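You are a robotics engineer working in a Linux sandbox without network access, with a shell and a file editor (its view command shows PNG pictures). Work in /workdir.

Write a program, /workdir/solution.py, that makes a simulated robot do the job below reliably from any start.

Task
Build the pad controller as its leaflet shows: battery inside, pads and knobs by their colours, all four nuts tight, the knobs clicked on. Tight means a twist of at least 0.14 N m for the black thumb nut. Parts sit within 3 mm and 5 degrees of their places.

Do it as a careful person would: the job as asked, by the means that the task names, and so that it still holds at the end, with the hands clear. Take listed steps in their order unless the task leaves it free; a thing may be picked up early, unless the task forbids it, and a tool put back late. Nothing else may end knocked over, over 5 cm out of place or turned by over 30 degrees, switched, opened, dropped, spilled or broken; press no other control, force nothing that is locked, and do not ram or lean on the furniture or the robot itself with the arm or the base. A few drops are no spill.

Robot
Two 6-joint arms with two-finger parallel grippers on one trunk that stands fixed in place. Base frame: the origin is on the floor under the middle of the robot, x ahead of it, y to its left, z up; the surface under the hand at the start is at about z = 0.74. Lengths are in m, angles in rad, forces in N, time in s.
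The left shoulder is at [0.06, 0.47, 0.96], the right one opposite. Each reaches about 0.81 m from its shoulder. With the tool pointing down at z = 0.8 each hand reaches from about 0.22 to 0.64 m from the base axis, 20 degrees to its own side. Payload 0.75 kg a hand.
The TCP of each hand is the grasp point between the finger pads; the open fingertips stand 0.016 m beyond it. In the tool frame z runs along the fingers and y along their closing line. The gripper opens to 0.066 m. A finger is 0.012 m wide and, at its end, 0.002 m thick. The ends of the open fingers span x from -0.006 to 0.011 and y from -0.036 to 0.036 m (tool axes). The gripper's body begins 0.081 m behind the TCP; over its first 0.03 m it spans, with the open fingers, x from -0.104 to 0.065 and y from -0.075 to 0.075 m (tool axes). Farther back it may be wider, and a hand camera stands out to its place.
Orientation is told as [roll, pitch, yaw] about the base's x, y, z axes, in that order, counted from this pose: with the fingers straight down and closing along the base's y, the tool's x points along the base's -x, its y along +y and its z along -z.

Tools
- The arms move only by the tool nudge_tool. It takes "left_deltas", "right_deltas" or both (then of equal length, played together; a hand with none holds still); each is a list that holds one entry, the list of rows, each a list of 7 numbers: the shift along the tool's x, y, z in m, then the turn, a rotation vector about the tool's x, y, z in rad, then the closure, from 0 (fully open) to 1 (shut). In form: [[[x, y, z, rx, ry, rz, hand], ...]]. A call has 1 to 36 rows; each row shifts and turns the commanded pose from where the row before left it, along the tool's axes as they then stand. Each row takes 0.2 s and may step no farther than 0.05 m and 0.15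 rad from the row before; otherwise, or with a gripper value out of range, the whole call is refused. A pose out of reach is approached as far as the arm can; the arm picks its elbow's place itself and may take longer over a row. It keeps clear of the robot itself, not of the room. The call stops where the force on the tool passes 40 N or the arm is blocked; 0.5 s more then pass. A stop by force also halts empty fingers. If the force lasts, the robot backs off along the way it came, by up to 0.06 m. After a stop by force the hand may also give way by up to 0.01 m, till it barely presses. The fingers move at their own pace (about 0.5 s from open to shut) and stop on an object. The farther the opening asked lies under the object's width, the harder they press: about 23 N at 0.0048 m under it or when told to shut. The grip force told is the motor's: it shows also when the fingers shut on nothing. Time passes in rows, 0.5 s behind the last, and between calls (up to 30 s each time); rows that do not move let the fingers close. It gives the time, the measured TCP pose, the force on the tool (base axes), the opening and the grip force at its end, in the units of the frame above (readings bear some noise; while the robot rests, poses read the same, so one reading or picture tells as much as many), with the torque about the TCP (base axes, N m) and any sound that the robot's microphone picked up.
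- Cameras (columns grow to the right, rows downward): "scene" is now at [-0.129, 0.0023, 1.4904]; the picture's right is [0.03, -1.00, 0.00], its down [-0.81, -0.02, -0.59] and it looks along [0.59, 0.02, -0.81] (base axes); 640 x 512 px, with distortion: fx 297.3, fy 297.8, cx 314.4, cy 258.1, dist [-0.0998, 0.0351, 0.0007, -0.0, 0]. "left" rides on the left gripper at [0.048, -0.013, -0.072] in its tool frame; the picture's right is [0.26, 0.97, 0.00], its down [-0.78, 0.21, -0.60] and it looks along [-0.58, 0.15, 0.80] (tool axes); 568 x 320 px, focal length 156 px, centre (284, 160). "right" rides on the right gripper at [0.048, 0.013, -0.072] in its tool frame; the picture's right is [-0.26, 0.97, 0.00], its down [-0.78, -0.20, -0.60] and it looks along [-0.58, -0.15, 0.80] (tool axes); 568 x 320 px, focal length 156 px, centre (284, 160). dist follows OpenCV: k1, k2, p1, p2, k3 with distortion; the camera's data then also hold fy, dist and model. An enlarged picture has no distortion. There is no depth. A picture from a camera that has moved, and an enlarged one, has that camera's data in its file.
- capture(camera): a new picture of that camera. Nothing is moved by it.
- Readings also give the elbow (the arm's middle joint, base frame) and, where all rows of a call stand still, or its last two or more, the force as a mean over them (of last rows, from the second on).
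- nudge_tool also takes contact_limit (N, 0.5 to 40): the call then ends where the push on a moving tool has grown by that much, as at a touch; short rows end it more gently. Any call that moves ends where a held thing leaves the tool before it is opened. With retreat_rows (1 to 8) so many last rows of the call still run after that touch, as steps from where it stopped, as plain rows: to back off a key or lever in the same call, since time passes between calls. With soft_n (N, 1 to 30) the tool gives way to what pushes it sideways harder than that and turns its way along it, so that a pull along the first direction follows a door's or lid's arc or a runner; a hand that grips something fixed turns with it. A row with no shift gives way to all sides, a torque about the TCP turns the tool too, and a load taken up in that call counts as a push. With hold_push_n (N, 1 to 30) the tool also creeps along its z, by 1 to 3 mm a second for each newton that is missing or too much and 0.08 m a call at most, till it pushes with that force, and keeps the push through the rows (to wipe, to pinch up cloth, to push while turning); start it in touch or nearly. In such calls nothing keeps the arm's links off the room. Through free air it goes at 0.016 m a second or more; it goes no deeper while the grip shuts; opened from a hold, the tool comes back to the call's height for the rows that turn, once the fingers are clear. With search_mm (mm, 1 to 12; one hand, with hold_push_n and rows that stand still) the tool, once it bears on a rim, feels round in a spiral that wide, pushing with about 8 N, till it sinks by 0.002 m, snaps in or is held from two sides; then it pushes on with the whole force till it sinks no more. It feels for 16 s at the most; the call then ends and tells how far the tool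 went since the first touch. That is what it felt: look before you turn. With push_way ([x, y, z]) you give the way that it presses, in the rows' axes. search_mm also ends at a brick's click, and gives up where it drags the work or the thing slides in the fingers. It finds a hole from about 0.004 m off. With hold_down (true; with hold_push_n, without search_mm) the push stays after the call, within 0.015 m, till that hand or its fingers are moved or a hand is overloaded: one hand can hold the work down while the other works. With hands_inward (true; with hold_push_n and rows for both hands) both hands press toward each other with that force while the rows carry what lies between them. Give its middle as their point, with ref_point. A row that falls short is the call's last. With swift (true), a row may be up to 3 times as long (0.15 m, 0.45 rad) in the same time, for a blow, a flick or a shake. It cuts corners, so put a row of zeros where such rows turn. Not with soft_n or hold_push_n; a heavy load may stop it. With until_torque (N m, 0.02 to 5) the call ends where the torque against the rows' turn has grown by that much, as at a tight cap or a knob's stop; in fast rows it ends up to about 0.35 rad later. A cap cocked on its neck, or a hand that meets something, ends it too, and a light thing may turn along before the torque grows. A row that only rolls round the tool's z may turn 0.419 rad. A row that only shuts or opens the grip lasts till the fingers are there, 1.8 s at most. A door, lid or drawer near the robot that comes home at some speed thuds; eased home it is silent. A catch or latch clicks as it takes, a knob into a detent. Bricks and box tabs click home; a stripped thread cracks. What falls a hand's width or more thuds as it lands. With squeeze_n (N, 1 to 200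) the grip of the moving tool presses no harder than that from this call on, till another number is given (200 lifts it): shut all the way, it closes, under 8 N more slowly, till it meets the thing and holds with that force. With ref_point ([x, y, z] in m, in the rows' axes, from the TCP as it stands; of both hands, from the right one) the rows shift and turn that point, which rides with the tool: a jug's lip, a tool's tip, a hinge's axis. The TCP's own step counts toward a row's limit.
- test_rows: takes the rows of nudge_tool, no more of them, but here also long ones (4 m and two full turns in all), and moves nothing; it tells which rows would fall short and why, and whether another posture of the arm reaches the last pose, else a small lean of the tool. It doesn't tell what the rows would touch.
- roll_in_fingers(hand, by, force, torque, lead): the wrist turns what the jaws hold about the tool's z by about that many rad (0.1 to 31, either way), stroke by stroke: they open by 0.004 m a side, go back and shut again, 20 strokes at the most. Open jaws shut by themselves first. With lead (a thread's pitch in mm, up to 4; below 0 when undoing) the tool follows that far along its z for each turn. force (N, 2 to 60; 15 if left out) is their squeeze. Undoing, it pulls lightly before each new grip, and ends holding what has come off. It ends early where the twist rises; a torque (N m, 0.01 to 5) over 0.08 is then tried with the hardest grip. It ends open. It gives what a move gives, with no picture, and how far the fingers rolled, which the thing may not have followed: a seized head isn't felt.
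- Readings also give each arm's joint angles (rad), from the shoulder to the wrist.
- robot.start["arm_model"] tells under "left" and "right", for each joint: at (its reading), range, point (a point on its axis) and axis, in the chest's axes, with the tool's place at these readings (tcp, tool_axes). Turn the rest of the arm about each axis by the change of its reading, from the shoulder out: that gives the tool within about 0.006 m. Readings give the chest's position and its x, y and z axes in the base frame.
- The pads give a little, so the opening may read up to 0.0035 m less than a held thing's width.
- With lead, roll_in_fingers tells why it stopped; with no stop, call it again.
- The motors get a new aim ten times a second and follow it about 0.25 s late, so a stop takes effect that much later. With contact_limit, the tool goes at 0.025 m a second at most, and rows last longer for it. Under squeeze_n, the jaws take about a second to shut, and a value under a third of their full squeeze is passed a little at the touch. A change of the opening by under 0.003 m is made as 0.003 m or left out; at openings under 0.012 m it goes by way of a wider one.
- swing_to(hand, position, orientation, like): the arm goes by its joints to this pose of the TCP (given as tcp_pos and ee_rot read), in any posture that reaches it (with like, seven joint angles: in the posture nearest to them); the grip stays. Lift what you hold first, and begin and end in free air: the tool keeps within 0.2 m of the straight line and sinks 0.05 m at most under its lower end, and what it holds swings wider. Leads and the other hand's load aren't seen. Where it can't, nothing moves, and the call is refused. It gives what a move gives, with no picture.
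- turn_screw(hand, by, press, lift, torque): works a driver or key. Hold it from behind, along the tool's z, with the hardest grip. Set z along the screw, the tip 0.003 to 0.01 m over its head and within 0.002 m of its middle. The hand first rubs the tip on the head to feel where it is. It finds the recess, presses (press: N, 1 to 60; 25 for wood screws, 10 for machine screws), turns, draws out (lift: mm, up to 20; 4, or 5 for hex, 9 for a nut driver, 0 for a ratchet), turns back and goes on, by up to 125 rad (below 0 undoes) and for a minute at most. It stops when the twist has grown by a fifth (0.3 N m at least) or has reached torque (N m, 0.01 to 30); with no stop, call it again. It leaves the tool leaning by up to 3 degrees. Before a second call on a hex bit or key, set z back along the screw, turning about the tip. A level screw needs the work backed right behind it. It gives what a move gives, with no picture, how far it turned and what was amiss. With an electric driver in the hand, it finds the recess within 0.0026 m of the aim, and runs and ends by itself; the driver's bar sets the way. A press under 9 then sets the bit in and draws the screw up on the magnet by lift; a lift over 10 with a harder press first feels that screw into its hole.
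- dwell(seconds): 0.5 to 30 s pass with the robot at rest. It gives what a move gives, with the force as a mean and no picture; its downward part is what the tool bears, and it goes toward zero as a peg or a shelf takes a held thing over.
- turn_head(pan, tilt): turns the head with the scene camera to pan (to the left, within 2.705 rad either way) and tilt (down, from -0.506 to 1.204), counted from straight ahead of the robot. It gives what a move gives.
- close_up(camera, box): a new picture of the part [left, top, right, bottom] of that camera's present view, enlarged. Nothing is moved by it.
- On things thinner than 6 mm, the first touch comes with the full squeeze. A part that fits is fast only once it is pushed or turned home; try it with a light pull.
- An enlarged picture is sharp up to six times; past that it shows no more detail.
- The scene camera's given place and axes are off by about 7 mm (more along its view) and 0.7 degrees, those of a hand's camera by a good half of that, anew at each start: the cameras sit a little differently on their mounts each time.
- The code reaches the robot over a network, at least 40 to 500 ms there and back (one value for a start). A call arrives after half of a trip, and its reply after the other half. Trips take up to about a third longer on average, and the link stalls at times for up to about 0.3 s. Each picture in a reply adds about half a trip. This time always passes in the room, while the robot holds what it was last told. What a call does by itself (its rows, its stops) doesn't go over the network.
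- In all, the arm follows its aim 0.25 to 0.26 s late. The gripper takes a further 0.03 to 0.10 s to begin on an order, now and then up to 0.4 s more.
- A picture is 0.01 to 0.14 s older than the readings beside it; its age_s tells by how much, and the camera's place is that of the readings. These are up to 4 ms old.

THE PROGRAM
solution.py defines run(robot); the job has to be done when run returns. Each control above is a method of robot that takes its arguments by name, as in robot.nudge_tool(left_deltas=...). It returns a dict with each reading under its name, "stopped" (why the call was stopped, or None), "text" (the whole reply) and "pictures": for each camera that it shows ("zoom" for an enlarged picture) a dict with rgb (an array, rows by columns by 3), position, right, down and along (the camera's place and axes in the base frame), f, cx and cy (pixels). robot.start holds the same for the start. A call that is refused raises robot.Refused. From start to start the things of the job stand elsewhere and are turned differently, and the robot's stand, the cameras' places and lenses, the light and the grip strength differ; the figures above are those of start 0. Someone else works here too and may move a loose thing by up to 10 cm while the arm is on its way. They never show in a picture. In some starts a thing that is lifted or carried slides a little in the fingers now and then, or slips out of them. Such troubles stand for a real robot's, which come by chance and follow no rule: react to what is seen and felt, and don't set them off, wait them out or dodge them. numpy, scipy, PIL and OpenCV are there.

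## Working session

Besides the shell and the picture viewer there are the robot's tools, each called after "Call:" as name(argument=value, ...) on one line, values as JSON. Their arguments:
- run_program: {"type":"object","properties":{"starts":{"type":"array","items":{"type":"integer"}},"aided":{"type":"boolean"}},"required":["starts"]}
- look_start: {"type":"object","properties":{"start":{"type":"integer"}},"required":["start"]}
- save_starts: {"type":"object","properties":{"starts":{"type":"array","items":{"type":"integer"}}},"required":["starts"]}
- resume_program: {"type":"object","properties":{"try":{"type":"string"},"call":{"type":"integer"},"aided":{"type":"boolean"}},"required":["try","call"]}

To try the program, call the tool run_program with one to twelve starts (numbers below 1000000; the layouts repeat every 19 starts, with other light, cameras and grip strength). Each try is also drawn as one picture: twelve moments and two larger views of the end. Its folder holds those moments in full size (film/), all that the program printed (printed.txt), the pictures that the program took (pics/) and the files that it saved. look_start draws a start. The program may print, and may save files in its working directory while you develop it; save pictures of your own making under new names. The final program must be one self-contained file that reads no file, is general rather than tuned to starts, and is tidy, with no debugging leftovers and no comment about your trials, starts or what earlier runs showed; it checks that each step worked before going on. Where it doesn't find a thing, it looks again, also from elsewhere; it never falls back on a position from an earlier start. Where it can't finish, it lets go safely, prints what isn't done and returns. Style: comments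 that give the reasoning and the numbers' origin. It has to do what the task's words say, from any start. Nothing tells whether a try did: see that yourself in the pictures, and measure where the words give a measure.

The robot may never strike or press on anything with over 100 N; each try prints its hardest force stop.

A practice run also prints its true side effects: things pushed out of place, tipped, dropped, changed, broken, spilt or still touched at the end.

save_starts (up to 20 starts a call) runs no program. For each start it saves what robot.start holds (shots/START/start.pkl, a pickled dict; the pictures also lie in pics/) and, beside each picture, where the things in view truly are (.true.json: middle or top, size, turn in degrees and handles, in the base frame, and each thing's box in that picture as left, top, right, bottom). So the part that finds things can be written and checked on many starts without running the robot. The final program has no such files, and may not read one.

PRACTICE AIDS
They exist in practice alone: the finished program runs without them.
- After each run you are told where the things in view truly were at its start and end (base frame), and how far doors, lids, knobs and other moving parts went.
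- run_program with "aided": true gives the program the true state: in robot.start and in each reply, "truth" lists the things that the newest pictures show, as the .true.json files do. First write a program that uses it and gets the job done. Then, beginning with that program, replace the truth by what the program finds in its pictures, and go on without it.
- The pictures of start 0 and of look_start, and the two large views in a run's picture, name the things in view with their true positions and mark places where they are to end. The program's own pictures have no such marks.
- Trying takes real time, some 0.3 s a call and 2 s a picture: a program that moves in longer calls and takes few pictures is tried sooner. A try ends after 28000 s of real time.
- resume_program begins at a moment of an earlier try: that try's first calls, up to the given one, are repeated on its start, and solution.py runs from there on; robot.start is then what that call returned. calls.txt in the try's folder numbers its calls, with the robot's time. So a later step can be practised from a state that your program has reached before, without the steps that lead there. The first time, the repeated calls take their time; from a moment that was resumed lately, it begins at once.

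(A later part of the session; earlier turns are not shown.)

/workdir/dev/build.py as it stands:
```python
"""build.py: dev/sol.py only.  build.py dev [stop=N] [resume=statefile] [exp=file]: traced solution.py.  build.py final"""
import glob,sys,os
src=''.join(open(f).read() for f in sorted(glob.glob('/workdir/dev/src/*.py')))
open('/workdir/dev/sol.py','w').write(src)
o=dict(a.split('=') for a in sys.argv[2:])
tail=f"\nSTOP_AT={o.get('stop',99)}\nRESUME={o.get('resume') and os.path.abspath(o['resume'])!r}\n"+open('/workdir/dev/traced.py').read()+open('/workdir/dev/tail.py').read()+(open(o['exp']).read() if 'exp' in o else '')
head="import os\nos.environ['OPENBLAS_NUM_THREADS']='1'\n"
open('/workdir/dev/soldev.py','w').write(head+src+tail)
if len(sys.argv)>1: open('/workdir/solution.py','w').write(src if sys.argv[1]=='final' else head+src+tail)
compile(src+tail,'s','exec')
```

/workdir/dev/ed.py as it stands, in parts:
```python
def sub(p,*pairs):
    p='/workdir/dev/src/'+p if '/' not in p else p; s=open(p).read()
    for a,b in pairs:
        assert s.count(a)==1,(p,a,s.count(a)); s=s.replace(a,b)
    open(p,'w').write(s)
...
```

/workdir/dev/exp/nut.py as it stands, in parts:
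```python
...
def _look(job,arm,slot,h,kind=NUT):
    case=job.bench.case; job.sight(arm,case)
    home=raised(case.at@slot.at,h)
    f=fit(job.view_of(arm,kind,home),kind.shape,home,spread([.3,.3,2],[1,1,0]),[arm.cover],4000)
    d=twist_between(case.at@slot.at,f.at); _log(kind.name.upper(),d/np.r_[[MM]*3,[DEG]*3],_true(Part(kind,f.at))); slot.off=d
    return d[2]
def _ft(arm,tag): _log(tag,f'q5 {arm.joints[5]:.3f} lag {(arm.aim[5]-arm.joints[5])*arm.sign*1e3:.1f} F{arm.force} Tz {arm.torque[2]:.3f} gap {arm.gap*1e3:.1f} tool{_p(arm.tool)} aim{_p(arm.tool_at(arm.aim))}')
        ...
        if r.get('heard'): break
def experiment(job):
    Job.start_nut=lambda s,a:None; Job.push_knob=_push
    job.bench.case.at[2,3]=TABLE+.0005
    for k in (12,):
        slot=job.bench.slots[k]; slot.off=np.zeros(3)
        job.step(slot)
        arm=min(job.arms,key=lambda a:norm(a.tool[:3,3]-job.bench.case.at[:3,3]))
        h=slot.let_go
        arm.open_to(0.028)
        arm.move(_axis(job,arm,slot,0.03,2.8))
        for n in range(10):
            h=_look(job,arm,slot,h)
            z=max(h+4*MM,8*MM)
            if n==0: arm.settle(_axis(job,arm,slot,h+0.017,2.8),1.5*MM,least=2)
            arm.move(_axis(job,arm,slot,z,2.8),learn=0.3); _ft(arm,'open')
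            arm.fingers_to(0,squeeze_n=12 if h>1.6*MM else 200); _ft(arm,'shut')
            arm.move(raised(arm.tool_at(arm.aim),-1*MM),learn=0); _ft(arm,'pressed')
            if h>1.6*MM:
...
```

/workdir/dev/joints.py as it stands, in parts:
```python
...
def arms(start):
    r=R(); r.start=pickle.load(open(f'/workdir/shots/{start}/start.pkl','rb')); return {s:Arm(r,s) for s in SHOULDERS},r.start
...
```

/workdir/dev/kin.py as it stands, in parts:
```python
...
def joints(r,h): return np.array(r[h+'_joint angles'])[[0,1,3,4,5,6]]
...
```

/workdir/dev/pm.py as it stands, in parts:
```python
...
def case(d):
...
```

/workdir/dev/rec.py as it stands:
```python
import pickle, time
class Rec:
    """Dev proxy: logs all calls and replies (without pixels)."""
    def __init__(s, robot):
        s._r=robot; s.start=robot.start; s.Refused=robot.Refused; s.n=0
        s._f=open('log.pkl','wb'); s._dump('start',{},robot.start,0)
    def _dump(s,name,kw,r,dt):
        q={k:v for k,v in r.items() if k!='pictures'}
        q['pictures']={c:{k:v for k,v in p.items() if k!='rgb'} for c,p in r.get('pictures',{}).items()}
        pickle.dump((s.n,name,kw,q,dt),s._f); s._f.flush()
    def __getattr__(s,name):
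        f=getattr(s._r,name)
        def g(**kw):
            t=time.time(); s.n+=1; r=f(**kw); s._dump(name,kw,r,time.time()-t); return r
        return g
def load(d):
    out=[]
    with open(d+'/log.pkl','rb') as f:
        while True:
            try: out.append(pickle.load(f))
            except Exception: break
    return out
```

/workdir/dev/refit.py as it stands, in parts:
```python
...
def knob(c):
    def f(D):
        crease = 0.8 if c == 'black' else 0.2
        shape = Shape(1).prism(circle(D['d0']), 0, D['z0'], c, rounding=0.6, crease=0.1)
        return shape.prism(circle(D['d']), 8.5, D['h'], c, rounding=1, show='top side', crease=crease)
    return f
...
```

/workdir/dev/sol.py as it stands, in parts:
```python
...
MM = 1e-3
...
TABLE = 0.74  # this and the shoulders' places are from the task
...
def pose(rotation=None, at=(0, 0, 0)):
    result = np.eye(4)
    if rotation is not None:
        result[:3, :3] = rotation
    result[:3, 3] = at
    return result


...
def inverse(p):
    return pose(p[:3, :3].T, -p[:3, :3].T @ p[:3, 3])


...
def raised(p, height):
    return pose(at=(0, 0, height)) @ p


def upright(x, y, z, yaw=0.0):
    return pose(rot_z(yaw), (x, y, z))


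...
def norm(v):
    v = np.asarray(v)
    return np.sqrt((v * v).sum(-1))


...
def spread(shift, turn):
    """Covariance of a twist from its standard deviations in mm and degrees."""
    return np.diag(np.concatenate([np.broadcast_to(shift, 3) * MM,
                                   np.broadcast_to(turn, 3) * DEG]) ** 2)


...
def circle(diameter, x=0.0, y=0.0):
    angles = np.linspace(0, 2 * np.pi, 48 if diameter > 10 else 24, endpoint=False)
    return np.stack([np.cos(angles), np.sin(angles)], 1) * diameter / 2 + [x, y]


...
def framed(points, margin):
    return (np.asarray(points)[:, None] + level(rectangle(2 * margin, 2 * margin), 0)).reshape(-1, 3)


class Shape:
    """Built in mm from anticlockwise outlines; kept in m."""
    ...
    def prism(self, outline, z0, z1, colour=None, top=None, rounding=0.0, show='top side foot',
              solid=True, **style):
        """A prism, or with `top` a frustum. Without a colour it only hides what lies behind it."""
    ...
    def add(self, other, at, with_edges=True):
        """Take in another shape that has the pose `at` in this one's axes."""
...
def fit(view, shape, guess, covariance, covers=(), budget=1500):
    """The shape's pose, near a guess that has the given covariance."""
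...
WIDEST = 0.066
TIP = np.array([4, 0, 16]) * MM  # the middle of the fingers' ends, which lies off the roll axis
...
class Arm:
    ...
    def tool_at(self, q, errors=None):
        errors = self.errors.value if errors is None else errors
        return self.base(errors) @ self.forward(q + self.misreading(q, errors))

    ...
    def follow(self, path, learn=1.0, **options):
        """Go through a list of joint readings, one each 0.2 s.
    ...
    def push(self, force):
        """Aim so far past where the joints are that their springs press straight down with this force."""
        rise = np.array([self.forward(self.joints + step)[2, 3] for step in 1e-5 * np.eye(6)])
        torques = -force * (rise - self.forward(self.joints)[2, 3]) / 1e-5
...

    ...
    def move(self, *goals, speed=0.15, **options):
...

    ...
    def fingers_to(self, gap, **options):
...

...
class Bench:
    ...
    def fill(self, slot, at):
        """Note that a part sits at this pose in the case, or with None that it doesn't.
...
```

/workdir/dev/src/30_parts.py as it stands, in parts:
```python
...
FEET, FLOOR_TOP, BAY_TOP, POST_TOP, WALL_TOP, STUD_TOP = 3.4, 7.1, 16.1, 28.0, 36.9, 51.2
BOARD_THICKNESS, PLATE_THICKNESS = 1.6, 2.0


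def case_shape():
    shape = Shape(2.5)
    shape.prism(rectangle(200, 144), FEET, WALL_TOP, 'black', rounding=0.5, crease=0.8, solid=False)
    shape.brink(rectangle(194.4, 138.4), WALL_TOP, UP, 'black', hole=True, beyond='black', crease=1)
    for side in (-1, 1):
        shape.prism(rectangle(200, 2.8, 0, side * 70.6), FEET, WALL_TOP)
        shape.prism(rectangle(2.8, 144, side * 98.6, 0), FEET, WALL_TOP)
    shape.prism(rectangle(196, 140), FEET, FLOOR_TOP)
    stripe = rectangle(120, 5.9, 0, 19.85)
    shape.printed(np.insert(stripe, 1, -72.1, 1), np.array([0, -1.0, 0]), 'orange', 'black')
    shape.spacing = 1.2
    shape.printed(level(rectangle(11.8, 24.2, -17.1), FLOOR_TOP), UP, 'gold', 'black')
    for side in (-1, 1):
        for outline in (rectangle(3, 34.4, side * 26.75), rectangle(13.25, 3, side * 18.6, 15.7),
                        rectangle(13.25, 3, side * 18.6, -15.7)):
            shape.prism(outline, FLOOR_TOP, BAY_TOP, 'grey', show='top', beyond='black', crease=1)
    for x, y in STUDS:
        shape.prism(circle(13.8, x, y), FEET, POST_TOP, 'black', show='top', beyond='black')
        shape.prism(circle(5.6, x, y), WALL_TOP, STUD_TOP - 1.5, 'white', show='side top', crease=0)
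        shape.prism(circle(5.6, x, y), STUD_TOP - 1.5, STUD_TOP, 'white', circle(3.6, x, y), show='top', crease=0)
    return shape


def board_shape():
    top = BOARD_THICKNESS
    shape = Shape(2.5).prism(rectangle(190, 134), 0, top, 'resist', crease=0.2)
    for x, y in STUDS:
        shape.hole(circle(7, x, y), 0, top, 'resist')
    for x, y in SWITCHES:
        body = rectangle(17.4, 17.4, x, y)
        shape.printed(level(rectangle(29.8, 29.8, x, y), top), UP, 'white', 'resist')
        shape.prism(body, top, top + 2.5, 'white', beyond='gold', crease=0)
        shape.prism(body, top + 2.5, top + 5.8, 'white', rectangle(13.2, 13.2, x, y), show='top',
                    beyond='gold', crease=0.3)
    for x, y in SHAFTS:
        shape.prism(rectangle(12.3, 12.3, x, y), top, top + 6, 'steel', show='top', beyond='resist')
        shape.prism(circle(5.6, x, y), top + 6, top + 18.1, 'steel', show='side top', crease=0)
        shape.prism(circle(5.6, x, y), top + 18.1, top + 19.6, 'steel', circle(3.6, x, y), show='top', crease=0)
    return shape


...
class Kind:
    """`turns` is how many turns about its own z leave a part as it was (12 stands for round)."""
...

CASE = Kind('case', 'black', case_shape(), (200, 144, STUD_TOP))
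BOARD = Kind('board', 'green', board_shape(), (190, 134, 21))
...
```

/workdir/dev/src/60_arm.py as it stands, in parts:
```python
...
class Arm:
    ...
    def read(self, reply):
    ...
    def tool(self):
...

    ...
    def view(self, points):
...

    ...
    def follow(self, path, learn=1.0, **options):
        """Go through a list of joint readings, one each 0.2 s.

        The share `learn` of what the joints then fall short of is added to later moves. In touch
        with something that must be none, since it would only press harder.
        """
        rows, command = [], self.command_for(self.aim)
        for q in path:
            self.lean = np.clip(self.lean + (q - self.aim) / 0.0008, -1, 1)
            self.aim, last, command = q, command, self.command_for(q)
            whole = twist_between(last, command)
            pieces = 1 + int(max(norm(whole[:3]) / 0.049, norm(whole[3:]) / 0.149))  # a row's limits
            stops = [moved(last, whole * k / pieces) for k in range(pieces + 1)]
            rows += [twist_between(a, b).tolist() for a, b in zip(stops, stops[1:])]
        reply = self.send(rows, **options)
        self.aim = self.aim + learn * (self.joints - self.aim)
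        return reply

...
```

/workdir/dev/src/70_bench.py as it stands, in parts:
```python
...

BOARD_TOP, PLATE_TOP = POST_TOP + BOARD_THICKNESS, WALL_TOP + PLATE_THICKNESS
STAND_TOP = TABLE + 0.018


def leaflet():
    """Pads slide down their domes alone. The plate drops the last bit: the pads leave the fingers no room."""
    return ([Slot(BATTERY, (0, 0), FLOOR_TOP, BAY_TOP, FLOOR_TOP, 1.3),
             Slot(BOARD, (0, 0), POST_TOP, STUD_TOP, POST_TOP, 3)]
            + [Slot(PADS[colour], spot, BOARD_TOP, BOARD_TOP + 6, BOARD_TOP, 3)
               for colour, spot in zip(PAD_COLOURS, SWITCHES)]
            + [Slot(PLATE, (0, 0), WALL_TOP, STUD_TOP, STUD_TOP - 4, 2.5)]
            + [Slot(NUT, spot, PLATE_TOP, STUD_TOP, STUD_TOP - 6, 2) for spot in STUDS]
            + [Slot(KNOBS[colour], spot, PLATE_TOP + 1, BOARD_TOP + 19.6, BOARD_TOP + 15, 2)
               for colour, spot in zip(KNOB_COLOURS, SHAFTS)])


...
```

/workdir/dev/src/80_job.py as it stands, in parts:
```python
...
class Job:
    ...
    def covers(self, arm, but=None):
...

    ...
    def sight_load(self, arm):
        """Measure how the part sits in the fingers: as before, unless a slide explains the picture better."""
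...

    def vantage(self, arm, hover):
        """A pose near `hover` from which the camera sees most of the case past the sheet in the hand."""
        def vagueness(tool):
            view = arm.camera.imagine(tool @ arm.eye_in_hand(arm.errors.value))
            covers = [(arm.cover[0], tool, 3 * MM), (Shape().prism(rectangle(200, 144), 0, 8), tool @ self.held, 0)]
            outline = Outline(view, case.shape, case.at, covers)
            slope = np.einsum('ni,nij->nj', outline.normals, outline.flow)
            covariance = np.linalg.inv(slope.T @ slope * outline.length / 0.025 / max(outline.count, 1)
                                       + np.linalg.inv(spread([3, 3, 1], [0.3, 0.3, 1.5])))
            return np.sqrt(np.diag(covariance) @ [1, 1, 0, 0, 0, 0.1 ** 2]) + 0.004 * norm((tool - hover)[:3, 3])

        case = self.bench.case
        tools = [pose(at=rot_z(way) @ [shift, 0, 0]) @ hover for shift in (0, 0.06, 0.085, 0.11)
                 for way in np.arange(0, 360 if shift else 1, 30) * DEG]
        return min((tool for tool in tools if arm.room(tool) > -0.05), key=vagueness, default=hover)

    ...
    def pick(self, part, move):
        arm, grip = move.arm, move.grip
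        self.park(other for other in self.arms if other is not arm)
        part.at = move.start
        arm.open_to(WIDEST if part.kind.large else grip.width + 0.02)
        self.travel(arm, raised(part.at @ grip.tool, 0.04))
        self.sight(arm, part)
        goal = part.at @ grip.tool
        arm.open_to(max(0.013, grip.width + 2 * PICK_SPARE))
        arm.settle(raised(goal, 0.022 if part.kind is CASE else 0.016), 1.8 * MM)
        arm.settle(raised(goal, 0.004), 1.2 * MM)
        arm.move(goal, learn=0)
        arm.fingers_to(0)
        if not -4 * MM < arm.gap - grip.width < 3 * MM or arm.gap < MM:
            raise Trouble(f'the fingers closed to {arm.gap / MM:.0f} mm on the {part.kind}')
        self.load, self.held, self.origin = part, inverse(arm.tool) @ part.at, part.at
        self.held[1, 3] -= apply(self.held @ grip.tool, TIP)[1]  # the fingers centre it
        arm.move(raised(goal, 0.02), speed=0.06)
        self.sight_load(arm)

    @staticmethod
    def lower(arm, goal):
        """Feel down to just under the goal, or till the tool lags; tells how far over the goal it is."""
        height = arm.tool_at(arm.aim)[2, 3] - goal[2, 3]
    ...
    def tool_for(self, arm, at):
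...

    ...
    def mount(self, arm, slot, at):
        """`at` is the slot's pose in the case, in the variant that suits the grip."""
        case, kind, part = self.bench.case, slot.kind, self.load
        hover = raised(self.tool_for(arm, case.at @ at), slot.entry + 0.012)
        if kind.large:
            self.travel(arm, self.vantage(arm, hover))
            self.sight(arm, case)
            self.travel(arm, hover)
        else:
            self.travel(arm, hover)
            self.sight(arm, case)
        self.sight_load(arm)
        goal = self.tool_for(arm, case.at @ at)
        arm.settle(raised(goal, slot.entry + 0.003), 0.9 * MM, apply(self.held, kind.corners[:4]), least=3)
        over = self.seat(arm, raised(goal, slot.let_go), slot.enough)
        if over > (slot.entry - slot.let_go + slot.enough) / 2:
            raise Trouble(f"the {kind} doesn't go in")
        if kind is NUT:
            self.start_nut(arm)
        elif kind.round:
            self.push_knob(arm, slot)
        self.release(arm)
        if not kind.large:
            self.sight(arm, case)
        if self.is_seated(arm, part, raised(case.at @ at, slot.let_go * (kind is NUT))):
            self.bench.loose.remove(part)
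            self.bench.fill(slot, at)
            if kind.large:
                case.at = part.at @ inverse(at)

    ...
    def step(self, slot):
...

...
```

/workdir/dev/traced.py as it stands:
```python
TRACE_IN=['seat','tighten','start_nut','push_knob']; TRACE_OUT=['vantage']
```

```bash
cd /workdir
python - <<'E'
import sys; sys.path.insert(0,'dev')
from ed import *
sub('30_parts.py',
('''        shape.prism(circle(5.6, x, y), WALL_TOP, STUD_TOP - 1.5, 'white', show='side top', crease=0)
        shape.prism(circle(5.6, x, y), STUD_TOP - 1.5, STUD_TOP, 'white', circle(3.6, x, y), show='top', crease=0)
''','''        shape.add(pin_shape(STUD_TOP - WALL_TOP, 'white', 'grey'), pose(at=np.array([x, y, STUD_TOP]) * MM))
'''),
('''        shape.prism(circle(5.6, x, y), top + 6, top + 18.1, 'steel', show='side top', crease=0)
        shape.prism(circle(5.6, x, y), top + 18.1, top + 19.6, 'steel', circle(3.6, x, y), show='top', crease=0)
''','''        shape.add(pin_shape(13.6, 'steel', 'grey', 2.5), pose(at=np.array([x, y, SHAFT_TOP - POST_TOP]) * MM))
'''),
('''BOARD_THICKNESS, PLATE_THICKNESS = 1.6, 2.0

''','''BOARD_THICKNESS, PLATE_THICKNESS = 1.6, 2.0
BOARD_TOP, PLATE_TOP = POST_TOP + BOARD_THICKNESS, WALL_TOP + PLATE_THICKNESS
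PAD_TOP, SHAFT_TOP = BOARD_TOP + 15, BOARD_TOP + 19.6
STAND_TOP = TABLE + 18 * MM  # the plate is laid out on a stand


def pin_shape(length, colour, beyond, spacing=1.2):
    """A stud or a pot's shaft, with the origin at its bevelled top."""
    shape = Shape(spacing).prism(circle(5.6), -length, -1.5, colour, show='side top', beyond=beyond, crease=0)
    return shape.prism(circle(5.6), -1.5, 0, colour, circle(3.6), show='top', beyond=beyond, crease=0)

'''),
("CASE = Kind(","PIN = pin_shape(9, 'steel', 'white', 0.5)\nCASE = Kind("))
sub('70_bench.py',('''BOARD_TOP, PLATE_TOP = POST_TOP + BOARD_THICKNESS, WALL_TOP + PLATE_THICKNESS
STAND_TOP = TABLE + 0.018


''',''),("BOARD_TOP + 19.6, BOARD_TOP + 15, 2)","SHAFT_TOP, SHAFT_TOP - 4.6, 2)"))
sub('60_arm.py',("self.lean = np.clip(self.lean + (q - self.aim) / 0.0008, -1, 1)","self.lean = np.clip(0.7 * self.lean + (q - self.aim) / 0.0008, -1, 1)"))
sub('80_job.py',('''        hover = raised(self.tool_for(arm, case.at @ at), slot.entry + 0.012)
''','''        hover = raised(self.tool_for(arm, case.at @ at), slot.entry + (0.02 if kind.round else 0.012))
'''),
('''        self.sight_load(arm)
        goal = self.tool_for(arm, case.at @ at)
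''','''        self.sight_load(arm)
        if kind.round:
            at = raised(self.sight_pin(arm, raised(at, slot.entry)), -slot.entry)
        goal = self.tool_for(arm, case.at @ at)
'''),
('''    def vantage(self''','''    def sight_pin(self, arm, top):
        """Where in the case a pin's top is; the plate, which the case is seen by, has play round it."""
        guess = self.bench.case.at @ top
        found = fit(arm.view(framed([guess[:3, 3]], 0.01)), PIN, guess, spread([0.6, 0.6, 0.01], 0.01),
                    self.covers(arm, self.bench.case))
        return inverse(self.bench.case.at) @ found.at if found.support > 0.6 else top

    def vantage(self'''))
s=open('/workdir/dev/exp/nut.py').read()
s=s[:s.index('def experiment')]+'''
def experiment(job):
    Job.start_nut=lambda s,a:None; Job.push_knob=_push; Job.is_seated=lambda *a:True
    job.bench.case.at[2,3]=TABLE+.0005
    for k in (19,17,18,14):
        slot=job.bench.slots[k]
        job.step(slot)
        arm=min(job.arms,key=lambda a:norm(a.tool[:3,3]-job.bench.case.at[:3,3]))
        _look(job,arm,slot,0.001 if k>14 else 0.006,slot.kind)
'''
open('/workdir/dev/exp/knob.py','w').write(s)
E
sed -i "s/TRACE_OUT=\['vantage'\]/TRACE_OUT=['vantage','sight_pin','gauge']/" dev/traced.py
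python dev/build.py dev resume=runs/015_start0/state_0501_slot11.pkl exp=dev/exp/knob.py
```

```text
(no output)
```

Call:
resume_program(try="015_start0", call=501, aided=true)

```text
start 0: the program ran to its end; ended at 677 s after 64 calls; force stops 1, the hardest at 40 N; side effects: pb panel is still touched; pb knob2 is still touched; picture: runs/019_start0/film.png
truly, at the start (base frame, m): pad controller case middle [0.54, -0.005, 0.765], turned -90.0 degrees; block battery middle [0.42, 0.005, 0.748], turned 113.0 degrees; green circuit board middle [0.477, 0.258, 0.768], turned 37.0 degrees; yellow drum pad middle [0.422, 0.118, 0.747], turned 8.0 degrees; green drum pad middle [0.318, 0.308, 0.747], turned -93.0 degrees; blue drum pad middle [0.287, 0.108, 0.747], turned -78.0 degrees; red drum pad middle [0.314, 0.25, 0.747], turned 108.0 degrees; green drum pad middle [0.35, 0.114, 0.747], turned 85.0 degrees; white face plate middle [0.574, -0.271, 0.759], turned -91.0 degrees; black thumb nut middle [0.393, -0.054, 0.747], turned 16.0 degrees; black thumb nut middle [0.381, -0.11, 0.747], turned 36.0 degrees; black thumb nut middle [0.359, -0.188, 0.747], turned -59.0 degrees; black thumb nut middle [0.457, -0.303, 0.747], turned 77.0 degrees; small orange knob middle [0.321, 0.018, 0.748], turned 103.0 degrees; small black knob middle [0.397, -0.24, 0.748], turned -150.0 degrees; small purple knob middle [0.286, -0.158, 0.748], turned 51.0 degrees
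truly, at the end (base frame, m): pad controller case middle [0.369, -0.006, 0.765], turned -180.0 degrees; green circuit board middle [0.368, -0.006, 0.779], turned -180.0 degrees; red drum pad middle [0.422, -0.007, 0.777], turned -179.0 degrees; yellow drum pad middle [0.386, -0.007, 0.777], turned 0.0 degrees; green drum pad middle [0.314, 0.036, 0.777], turned 91.0 degrees; blue drum pad middle [0.422, 0.036, 0.777], turned -90.0 degrees; blue drum pad middle [0.314, -0.008, 0.777], turned -90.0 degrees; red drum pad middle [0.386, 0.037, 0.777], turned -90.0 degrees; yellow drum pad middle [0.35, 0.037, 0.777], turned -90.0 degrees; green drum pad middle [0.35, -0.008, 0.777], turned 90.0 degrees; white face plate middle [0.369, -0.005, 0.778], turned -180.0 degrees; black thumb nut middle [0.318, 0.171, 0.747], turned 106.0 degrees; black thumb nut middle [0.381, -0.11, 0.747], turned 36.0 degrees; black thumb nut middle [0.359, -0.188, 0.747], turned -59.0 degrees; black thumb nut middle [0.457, -0.303, 0.747], turned 77.0 degrees; small orange knob middle [0.31, -0.051, 0.788], turned 103.0 degrees
=arm.push(f); _ft(arm,f'push {f} {(arm.aim-arm.joints)*1e3}')
  File "solution.py", line 1005, in push
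    return self.follow(np.linspace(self.aim, self.joints + torques / STIFFNESS, 4)[1:], learn=0)
           ~~~~~~~~~~~^^^^^^^^^^^^^^^^^^^^^^^^^^^^^^^^^^^^^^^^^^^^^^^^^^^^^^^^^^^^^^^^^^^^^^^^^^
  File "solution.py", line 982, in follow
    reply = self.send(rows, **options)
  File "solution.py", line 992, in send
    raise Trouble(f"the {self.side} arm was stopped: {reply['stopped']}")
<run_path>.Trouble: the right arm was stopped: stopped in row 3 (right hand): the force on the tool passed its limit at 40 N (the readings are from after the stop); the commanded pose is now the measured one

calls 565 pics 13 real 135 cpu 1
```

```bash
cd /workdir; cut -c1-220 runs/019_start0/trace.txt | head -64; python dev/show.py runs/019_start0 2 800 4 5 5- 7 13 13-
```

```text
 501      0 > step slot orange knob [58. 45.]
 501      0   next_move orange knob(420.4 -178.7 -0.0 y0.0 t0.0) (313.4 -59.5 40.1 y180.0 t0.3) True = move right c0.2 lean0 at[0.  0.  3.5] gy0 ->(313.4 -59.5 40.1 y-150.0 t0.3) True   
 501      0   > pick orange knob(420.4 -178.7 -0.0 y0.0 t0.0) move right c0.2 lean0 at[0.  0.  3.5] gy0 ->(313.4 -59.5 40.1 y-150.0 t0.3)
 504    613       fit#1 sight s0.96 L119 d[-0.7 -0.3 -0.3  0.1 -0.1 -0. ]
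 504    613     sight right orange knob(420.4 -178.7 -0.0 y-180.0 t0.0) = None (421.3 -178.4 -0.1 y180.0 t0.0) true-est [-2.3 10.4 -0.4] y73.0 t0  
 505    614     settle (417.3 -178.4 35.4 y180.0 t0.0) 1.80 = 1.28   
 509    617     settle (417.3 -178.4 23.4 y180.0 t0.0) 1.20 = 0.48  [4 calls] 
 511    619     fingers_to 0 = . gap 13.8 tool(418.7 -178.0 20.8 y179.9 t0.4)  
 513    620       fit#2 sight_load s0.97 L74 d[ 0.2 -0.1 -0.1 -0.3 -0.5  0. ]
 513    620     sight_load right = None held tip-in-part [-1.6  0.   4.9] up-in-tool [ 0.3 -0.2] gap 13.8 true-est [-2.2  9.5  0.8] y73.0 t0  
 513    620   > mount right slot orange knob [58. 45.] (58.0 45.0 -700.1 y30.0 t0.0)
 515    623       fit#3 sight s0.83 L1062 d[0.4 0.5 0.6 0.  0.  0. ]
 515    623     sight right case(371.6 -14.5 0.5 y180.0 t0.3) = None (371.2 -15.0 0.6 y180.0 t0.0) true-est [-2.2  9.  -1.2] y-180.0 t0  
 516    623       fit#4 sight_load s0.93 L74 d[ 0.1 -0.1 -0.2 -0.1 -0.2 -0. ]
 516    623     sight_load right = None held tip-in-part [-1.6  0.   5. ] up-in-tool [ 0.4 -0.2] gap 13.8 true-est [-2.6  9.3 -0.2] y103.0 t1  
 517    623       fit#5 sight_pin s0.44 L19 d[-0.5  0.4 -0.  -0.   0.  -0. ]
 517    623     sight_pin right (58.0 45.0 -690.8 y30.0 t0.0) = (58.0 45.0 -690.8 y30.0 t0.0)   
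 520    626     settle (311.1 -61.3 73.8 y-150.1 t0.4) 0.90 arr(4, 3) = 0.47  [3 calls] 
 520    626     > seat right (311.1 -61.3 66.2 y-150.1 t0.4) 2.00
 523    628       lower right (311.1 -61.3 66.2 y-150.1 t0.4) = 4.23 F[-2.2 -4.8  9.4] tool(312.3 -60.5 70.4 y-150.2 t0.9) [3 calls] 
 528    634       lower right (310.0 -61.9 66.2 y-150.1 t0.4) = -2.49 F[-0.4 -1.8  1.9] tool(310.4 -61.4 63.7 y-150.2 t0.6) [2 calls] 
 528    634     touch q5 -2.617 lag -2.3 F[-0.4 -1.8  1.9] Tz 0.020 gap 13.8 tool(310.4 -61.4 63.7 y-150.2 t0.6) aim(310.0 -61.9 64.2 y-150.1 t0.4)
 529    635     push 6 [-0.1  3.9  1.6  1.3  6.4 -0.8] q5 -2.616 lag -0.8 F[-1.1 -1.2  5.3] Tz -0.010 gap 13.8 tool(310.6 -61.4 61.9 y-150.2 t0.7) aim(309.2 -63.4 59.6 y-150.2 t0.1)
 530    637     !! nudge_tool None {'heard': 'snap'}
 530    637     push 10 [-0.1 10.2  4.   0.9  6.  -0.6] q5 -2.616 lag -0.6 F[-0.2 -0.3 10.4] Tz -0.050 gap 13.8 tool(310.8 -61.2 61.0 y-150.2 t0.8) aim(308.5 -64.8 55.0 y-150.2 t0.4)
 532    639     fingers_to 20.20 = . gap 19.8 tool(311.0 -60.9 61.2 y-150.2 t1.0)  
 534    642     fingers_to 66.00 = . gap 65.9 tool(312.0 -59.9 102.0 y-150.1 t1.2)  
 535    642       fit#6 sight s0.89 L1158 d[ 0.2 -0.1  0.4  0.1 -0.   0.1]
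 535    642     sight right case(371.2 -15.0 0.6 y180.0 t0.0) = None (371.1 -14.9 0.4 y-179.9 t0.1) true-est [-2.1  8.9 -1. ] y-180.0 t0  
 536    642   fit#7 sight s0.89 L1162 d[ 0.2  0.4 -0.1  0.2 -0.1 -0. ]
 536    642 sight right case(371.1 -14.9 0.4 y-179.9 t0.1) = None (370.9 -15.3 -0.1 y-179.9 t0.2) true-est [-1.9  9.2 -0.5] y-180.0 t0  
 537    642   fit#8 _look s0.94 L121 d[ 0.  -0.2 -1.8 -0.  -0.3  0. ]
 537    642 KNOB [ 0.  -0.2 -0.8 -0.  -0.3  0. ] true-est [-2.  10.1  0.2] y103.0 t0
 537    642 > step slot purple knob [ 0. 45.]
 537    642   next_move purple knob(287.6 -167.3 -0.0 y-0.0 t0.0) (371.0 -60.2 40.0 y-179.9 t0.2) True = move right c0.3 lean0 at[0.  0.  3.5] gy0 ->(371.0 -60.2 40.0 y-89.9 t0.2) True   
 537    642   > pick purple knob(287.6 -167.3 -0.0 y-0.0 t0.0) move right c0.3 lean0 at[0.  0.  3.5] gy0 ->(371.0 -60.2 40.0 y-89.9 t0.2)
 540    654       fit#9 sight s0.94 L120 d[-1.2  0.4  0.6 -0.1 -0.2  0. ]
 540    654     sight right purple knob(287.6 -167.3 -0.0 y-90.0 t0.0) = None (287.9 -166.3 0.2 y-90.0 t0.0)   
 542    656     settle (287.9 -170.3 35.7 y-90.0 t0.0) 1.80 = 1.62  [2 calls] 
 543    657     settle (287.9 -170.3 23.7 y-90.0 t0.0) 1.20 = 0.77   
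 545    659     fingers_to 0 = . gap 13.8 tool(287.8 -169.5 19.1 y-90.1 t0.1)  
 547    660       fit#10 sight_load s0.92 L79 d[-1.3 -0.  -0.4  0.1 -0.2  0. ]
 547    660     sight_load right = None held tip-in-part [0.6 0.  3. ] up-in-tool [0.1 0.1] gap 13.8   
 547    660   > mount right slot purple knob [ 0. 45.] (0.0 45.0 -700.1 y90.0 t0.0)
 549    663       fit#11 sight s0.89 L1235 d[ 0.  -0.8  0.3 -0.2 -0.1 -0.1]
 549    663     sight right case(370.9 -15.3 -0.1 y-179.9 t0.2) = None (370.9 -14.5 0.3 y180.0 t0.2) true-est [-1.9  8.5 -0.9] y-180.0 t0  
 550    663       fit#12 sight_load s0.97 L78 d[ 0.1 -0.  -0.4  0.2  0.2  0. ]
 550    663     sight_load right = None held tip-in-part [0.6 0.  3.1] up-in-tool [0.1 0.1] gap 13.8   
 551    663       fit#13 sight_pin s0.67 L16 d[ 0.  -0.3 -0.   0.  -0.   0. ]
 551    663     sight_pin right (0.0 45.0 -690.8 y90.0 t0.0) = (0.3 45.0 -690.8 y90.0 t0.0)   
 554    666     settle (370.6 -64.3 71.5 y-90.1 t0.2) 0.90 arr(4, 3) = 0.76  [3 calls] 
 554    666     > seat right (370.6 -64.3 63.9 y-90.1 t0.2) 2.00
 558    669       lower right (370.6 -64.3 63.9 y-90.1 t0.2) = -3.79 F[0.1 0.8 3. ] tool(370.7 -64.4 60.1 y-90.1 t0.2) [4 calls] 
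 558    669     touch q5 2.512 lag 0.6 F[0.1 0.8 3. ] Tz 0.000 gap 13.8 tool(370.7 -64.4 60.1 y-90.1 t0.2) aim(370.6 -64.3 61.9 y-90.1 t0.2)
 559    670     push 6 [-0.1  7.9  1.2  0.5  4.4 -0.4] q5 2.513 lag -0.4 F[ 0.   0.7 12.5] Tz -0.010 gap 13.8 tool(370.8 -64.3 59.9 y-90.1 t0.4) aim(369.2 -66.3 55.5 y-90.1 t0.5)
 560    671     push 10 [-0.2 12.4  4.4  1.2  3.1 -0.8] q5 2.513 lag -0.8 F[-2.2 -2.4 13.6] Tz 0.020 gap 13.8 tool(370.9 -64.3 59.8 y-90.1 t0.5) aim(368.3 -67.5 52.2 y-90.1 t0.7)
 561    672     push 14 [ 0.  16.1  9.3  0.1 -0.2  0. ] q5 2.513 lag 0.0 F[-2.4 -2.5 15.9] Tz -0.020 gap 13.8 tool(370.9 -64.3 59.8 y-90.1 t0.5) aim(367.4 -68.9 49.0 y-90.1 t1.0)
 562    673     push 18 [-0.3 22.5  8.   0.7  4.7 -0.6] q5 2.514 lag -0.6 F[-1.3 -2.7 17.3] Tz 0.020 gap 13.8 tool(370.8 -64.3 59.7 y-90.1 t0.6) aim(366.4 -70.2 46.0 y-90.1 t1.4)
 563    674     push 22 [ 0.  24.6 15.5  0.2 -0.4  0. ] q5 2.514 lag 0.0 F[ 0.5  0.2 20.1] Tz -0.020 gap 13.8 tool(370.9 -64.2 59.6 y-90.1 t0.6) aim(365.2 -71.6 42.9 y-90.1 t1.7)
 564    676     push 26 [-0.2 29.8 11.2 -0.1  8.2 -0.1] q5 2.514 lag -0.1 F[-1.4 -1.6 19.9] Tz 0.030 gap 13.8 tool(370.5 -64.4 57.9 y-90.1 t0.7) aim(364.3 -72.9 39.7 y-90.1 t2.1)
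 565    677     !! nudge_tool stopped in row 3 (right hand): the force on the tool passed its limit at 40 N (the readings are from after the stop); the commanded pose is now the measured one {'stops so far': '1, the hard
 565    677     TROUBLE mount the right arm was stopped: stopped in row 3 (right hand): the force on the tool passed its limit at 40 N (the readings are from after the stop); the commanded pose is now the measured one
 565    677 Traceback (most recent call last):
  File "solution.py", line 1865, in run
```

View /tmp/a.png

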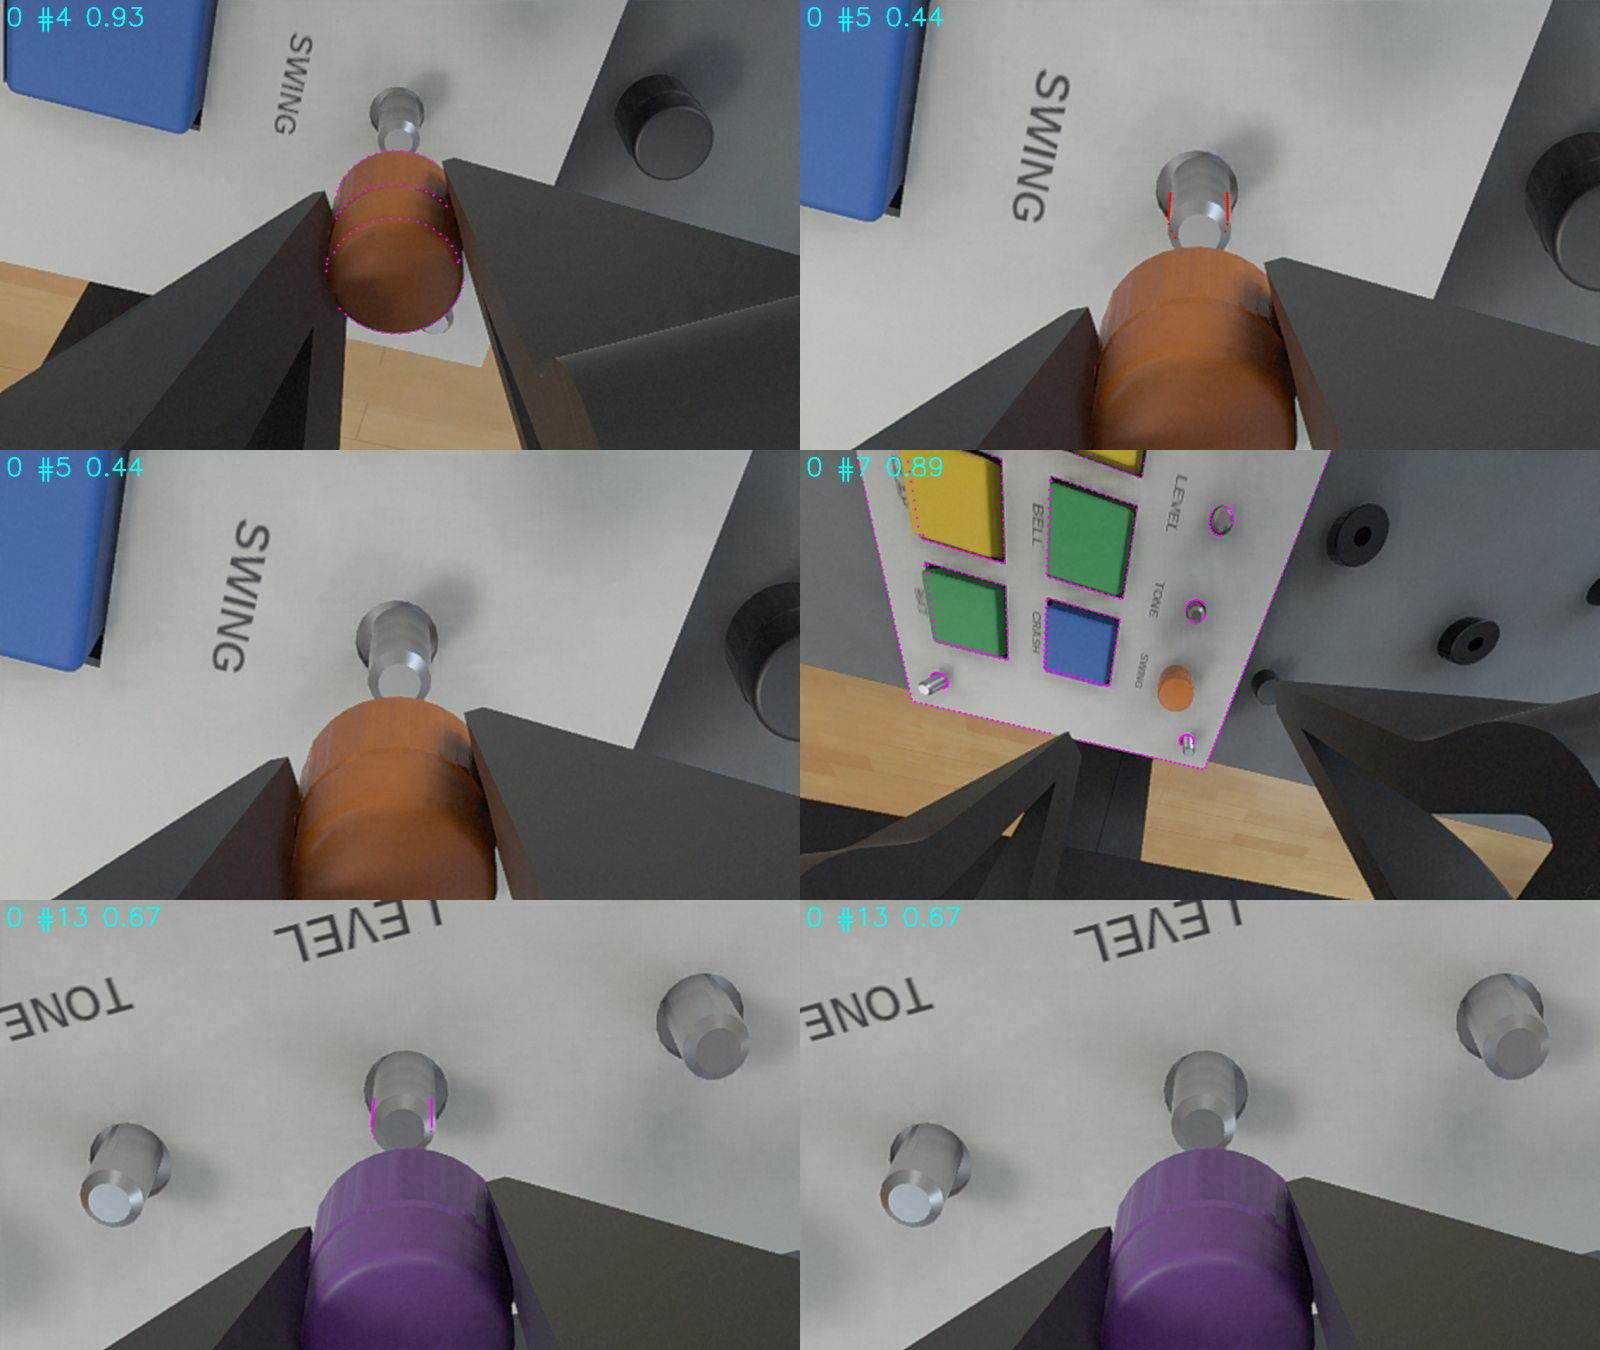

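```bash
cd /workdir; python - <<'E'
import sys; sys.path.insert(0,'dev')
from rec import load
L=load('runs/019_start0')
print(L[-1][3]['text'][300:])
print([(n,r.get('heard')) for n,_,_,r,_ in L if 'heard' in r or 'snap' in r['text']])
for n,name,kw,r,dt in L:
    if 521<=n<=530 or n>=555: print(n,r['right_tcp_pos'],r['right_contact_force'],r['right_torque'],r['right_grip_force'],round(dt,1))
E
ls runs/019_start0/film
```

```text
1.2659]
right_tcp_pos: [0.3689, -0.057, 0.7958]
right_ee_rot: [0.004, -0.009, -1.576]
right_contact_force: [0.0, 1.1, 3.6]
right_torque: [0.02, 0.12, -0.04]
right_finger_gap: 0.0134
right_grip_force: 23.0
right_joint angles: [0.932, 0.768, 0.0, 1.286, -0.009, 1.094, 2.512]
right_elbow: [0.2101, -0.2679, 1.135]
right joints allow a turn about the tool's z of: [0.524, -5.585]
chest position: [0.0, -0.0, 0.9599]
chest axes: [[1.0, 0.0, 0.0001], [0.0, 1.0, 0.0], [-0.0001, 0.0, 1.0]]
head pan, tilt: [0.0, 0.878]
stops so far: 1, the hardest at 40 N
stopped in row 3 (right hand): the force on the tool passed its limit at 40 N (the readings are from after the stop); the commanded pose is now the measured one
[(530, 'snap')]
521 [0.3114, -0.0529, 0.8122] [0.5, 0.2, 1.5] [-0.07, 0.03, 0.02] 23.2 0.8
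522 [0.3113, -0.0532, 0.8112] [0.7, -0.2, 7.2] [-0.14, 0.05, 0.0] 23.2 1.7
523 [0.3113, -0.0532, 0.8112] [-2.2, -4.8, 9.4] [0.07, -0.03, 0.02] 22.9 3.7
524 [0.3116, -0.0528, 0.8111] [0.2, -1.4, 10.4] [0.01, 0.03, 0.01] 23.3 4.1
525 [0.3115, -0.053, 0.8111] [-1.5, -3.3, 9.5] [-0.13, 0.11, 0.0] 22.8 3.7
526 [0.3095, -0.0535, 0.8091] [0.6, 1.2, 1.5] [-0.09, 0.06, 0.02] 23.0 4.9
527 [0.3095, -0.0539, 0.8059] [0.2, 0.7, 1.9] [-0.1, -0.02, -0.02] 23.2 2.0
528 [0.3094, -0.0541, 0.8045] [-0.4, -1.8, 1.9] [-0.12, 0.03, 0.02] 23.4 4.7
529 [0.3096, -0.0541, 0.8027] [-1.1, -1.2, 5.3] [0.09, -0.05, -0.01] 22.9 5.0
530 [0.3098, -0.0539, 0.8018] [-0.2, -0.3, 10.4] [0.02, 0.05, -0.05] 22.7 5.6
555 [0.3692, -0.0571, 0.8087] [-0.7, -1.7, 3.8] [-0.03, -0.04, 0.01] 22.7 1.2
556 [0.3691, -0.0569, 0.8061] [-0.5, -0.4, 2.5] [-0.13, 0.02, 0.01] 22.9 3.7
557 [0.3693, -0.0567, 0.8036] [0.4, 0.3, 2.6] [-0.14, 0.04, 0.01] 22.8 3.2
558 [0.3694, -0.0566, 0.8009] [0.1, 0.8, 3.0] [-0.09, 0.04, 0.0] 22.9 2.4
559 [0.3695, -0.0565, 0.8007] [0.0, 0.7, 12.5] [-0.03, 0.11, -0.01] 22.8 4.5
560 [0.3696, -0.0565, 0.8006] [-2.2, -2.4, 13.6] [0.12, -0.1, 0.02] 22.7 5.5
561 [0.3696, -0.0565, 0.8006] [-2.4, -2.5, 15.9] [0.16, 0.02, -0.02] 22.8 6.1
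562 [0.3695, -0.0565, 0.8005] [-1.3, -2.7, 17.3] [0.18, -0.07, 0.02] 22.6 5.8
563 [0.3696, -0.0564, 0.8004] [0.5, 0.2, 20.1] [-0.02, 0.1, -0.02] 23.4 5.7
564 [0.3692, -0.0566, 0.7987] [-1.4, -1.6, 19.9] [0.2, -0.13, 0.03] 23.1 5.8
565 [0.3689, -0.057, 0.7958] [0.0, 1.1, 3.6] [0.02, 0.12, -0.04] 23.0 7.4
00_604s.png
01_604s.png
02_637s.png
03_637s.png
04_637s.png
05_637s.png
06_671s.png
07_671s.png
08_671s.png
09_671s.png
10_677s.png
11_677s.png
```

View /workdir/runs/019_start0/film.png

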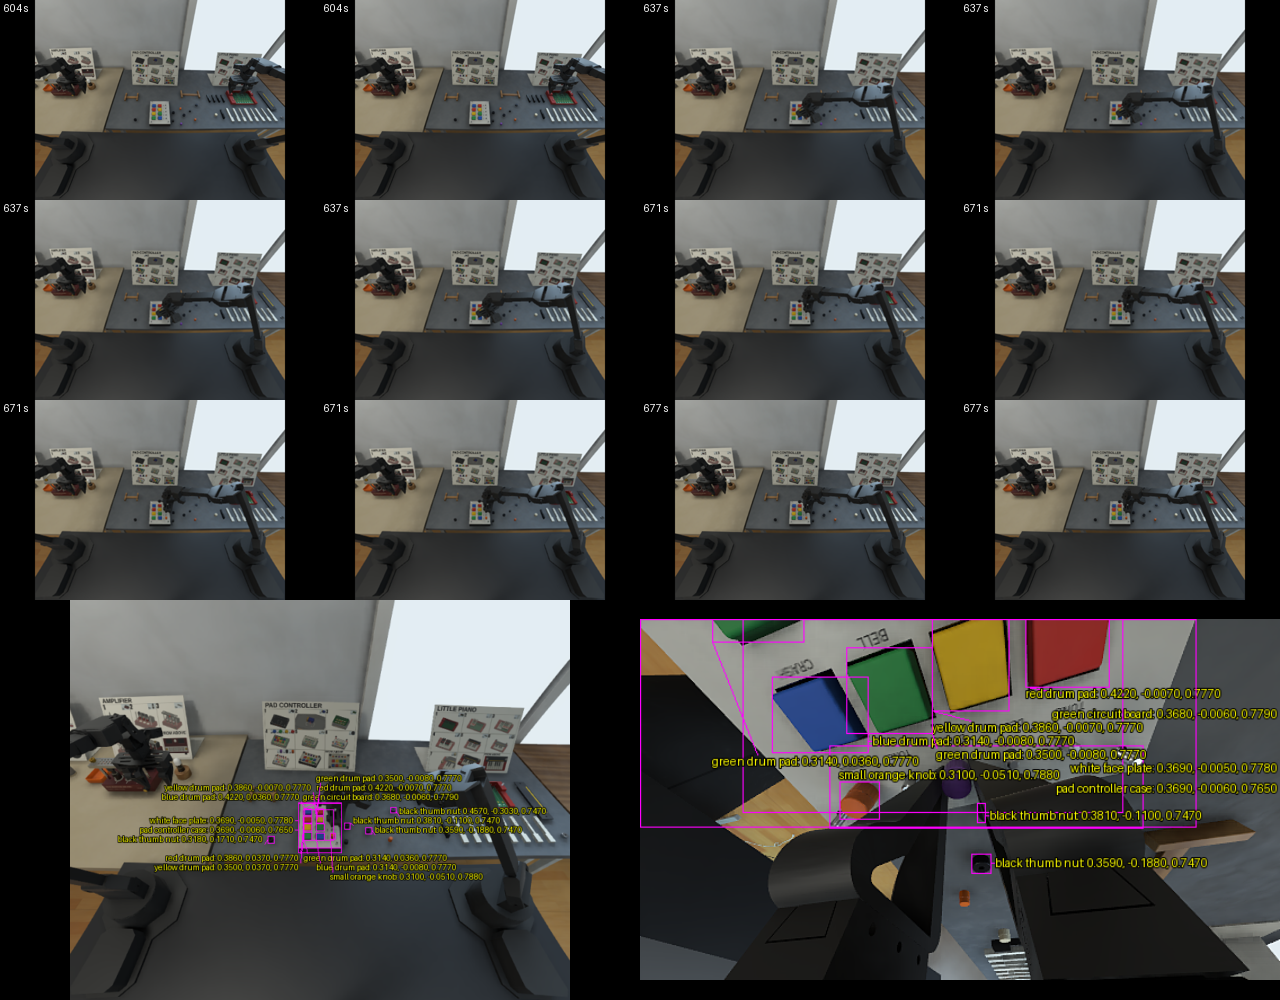

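```bash
cd /workdir
cp runs/019_start0/state_0537_slot17.pkl runs/019_start0/state_0561_slot17.pkl
python - <<'E'
s=open('/workdir/dev/exp/nut.py').read()
s=s[:s.index('def experiment')]+'''
def _pull(job,arm,slot):
    arm.follow([arm.joints]*2,learn=0); _ft(arm,'relaxed'); _look(job,arm,slot,0.0,slot.kind)
    g=arm.tool
    arm.move(raised(g,0.003),learn=0); _ft(arm,'pulled'); h=_look(job,arm,slot,0.001,slot.kind)
    arm.move(g,learn=0); return h>1.2*MM
def _push2(job,arm,slot):
    _ft(arm,'touch')
    for f in (6,10,14,18):
        r=arm.push(f); _ft(arm,f'push {f}')
        if r.get('heard'): break
    else:
        for j in range(8):
            g=arm.tool_at(arm.aim); c=pose(at=job.held[:3,3]) if job.held is not None else pose(at=TIP)
            r=arm.move(g@c@upright(0,0,0,-0.15*np.sign(arm.sign*arm.joints[5]))@inverse(c),learn=0); _ft(arm,'twist')
            if r.get('heard'): break
    _pull(job,arm,slot)
def experiment(job):
    Job.start_nut=lambda s,a:None; Job.push_knob=_push2; Job.is_seated=lambda *a:True
    b=job.bench; slot=b.slots[17]; job.held=None
    arm=job.arms[1]; arm.read(job.robot.start); arm.aim=arm.joints+np.array([0,16.1,9.3,.1,-.2,0])*1e-3; arm.closure=1.; arm.lean=np.array([0,1,1,-1,-1,0.])
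    loose=_pull(job,arm,slot)
    if loose: _push2(job,arm,slot)
    arm.fingers_to(0.022); arm.move(raised(arm.tool,0.04)); arm.fingers_to(WIDEST)
    _look(job,arm,slot,0.0,slot.kind); _look(job,arm,b.slots[19],0.0,b.slots[19].kind)
    b.fill(slot,slot.at); b.loose=[p for p in b.loose if p.kind is not slot.kind]
    for k in (18,16,15):
        slot=job.bench.slots[k]
        job.step(slot)
        arm=min(job.arms,key=lambda a:norm(a.tool[:3,3]-job.bench.case.at[:3,3]))
        _look(job,arm,slot,0.001,slot.kind)
'''
open('/workdir/dev/exp/knob.py','w').write(s)
E
python dev/build.py dev resume=runs/019_start0/state_0561_slot17.pkl exp=dev/exp/knob.py
```

```text
(no output)
```

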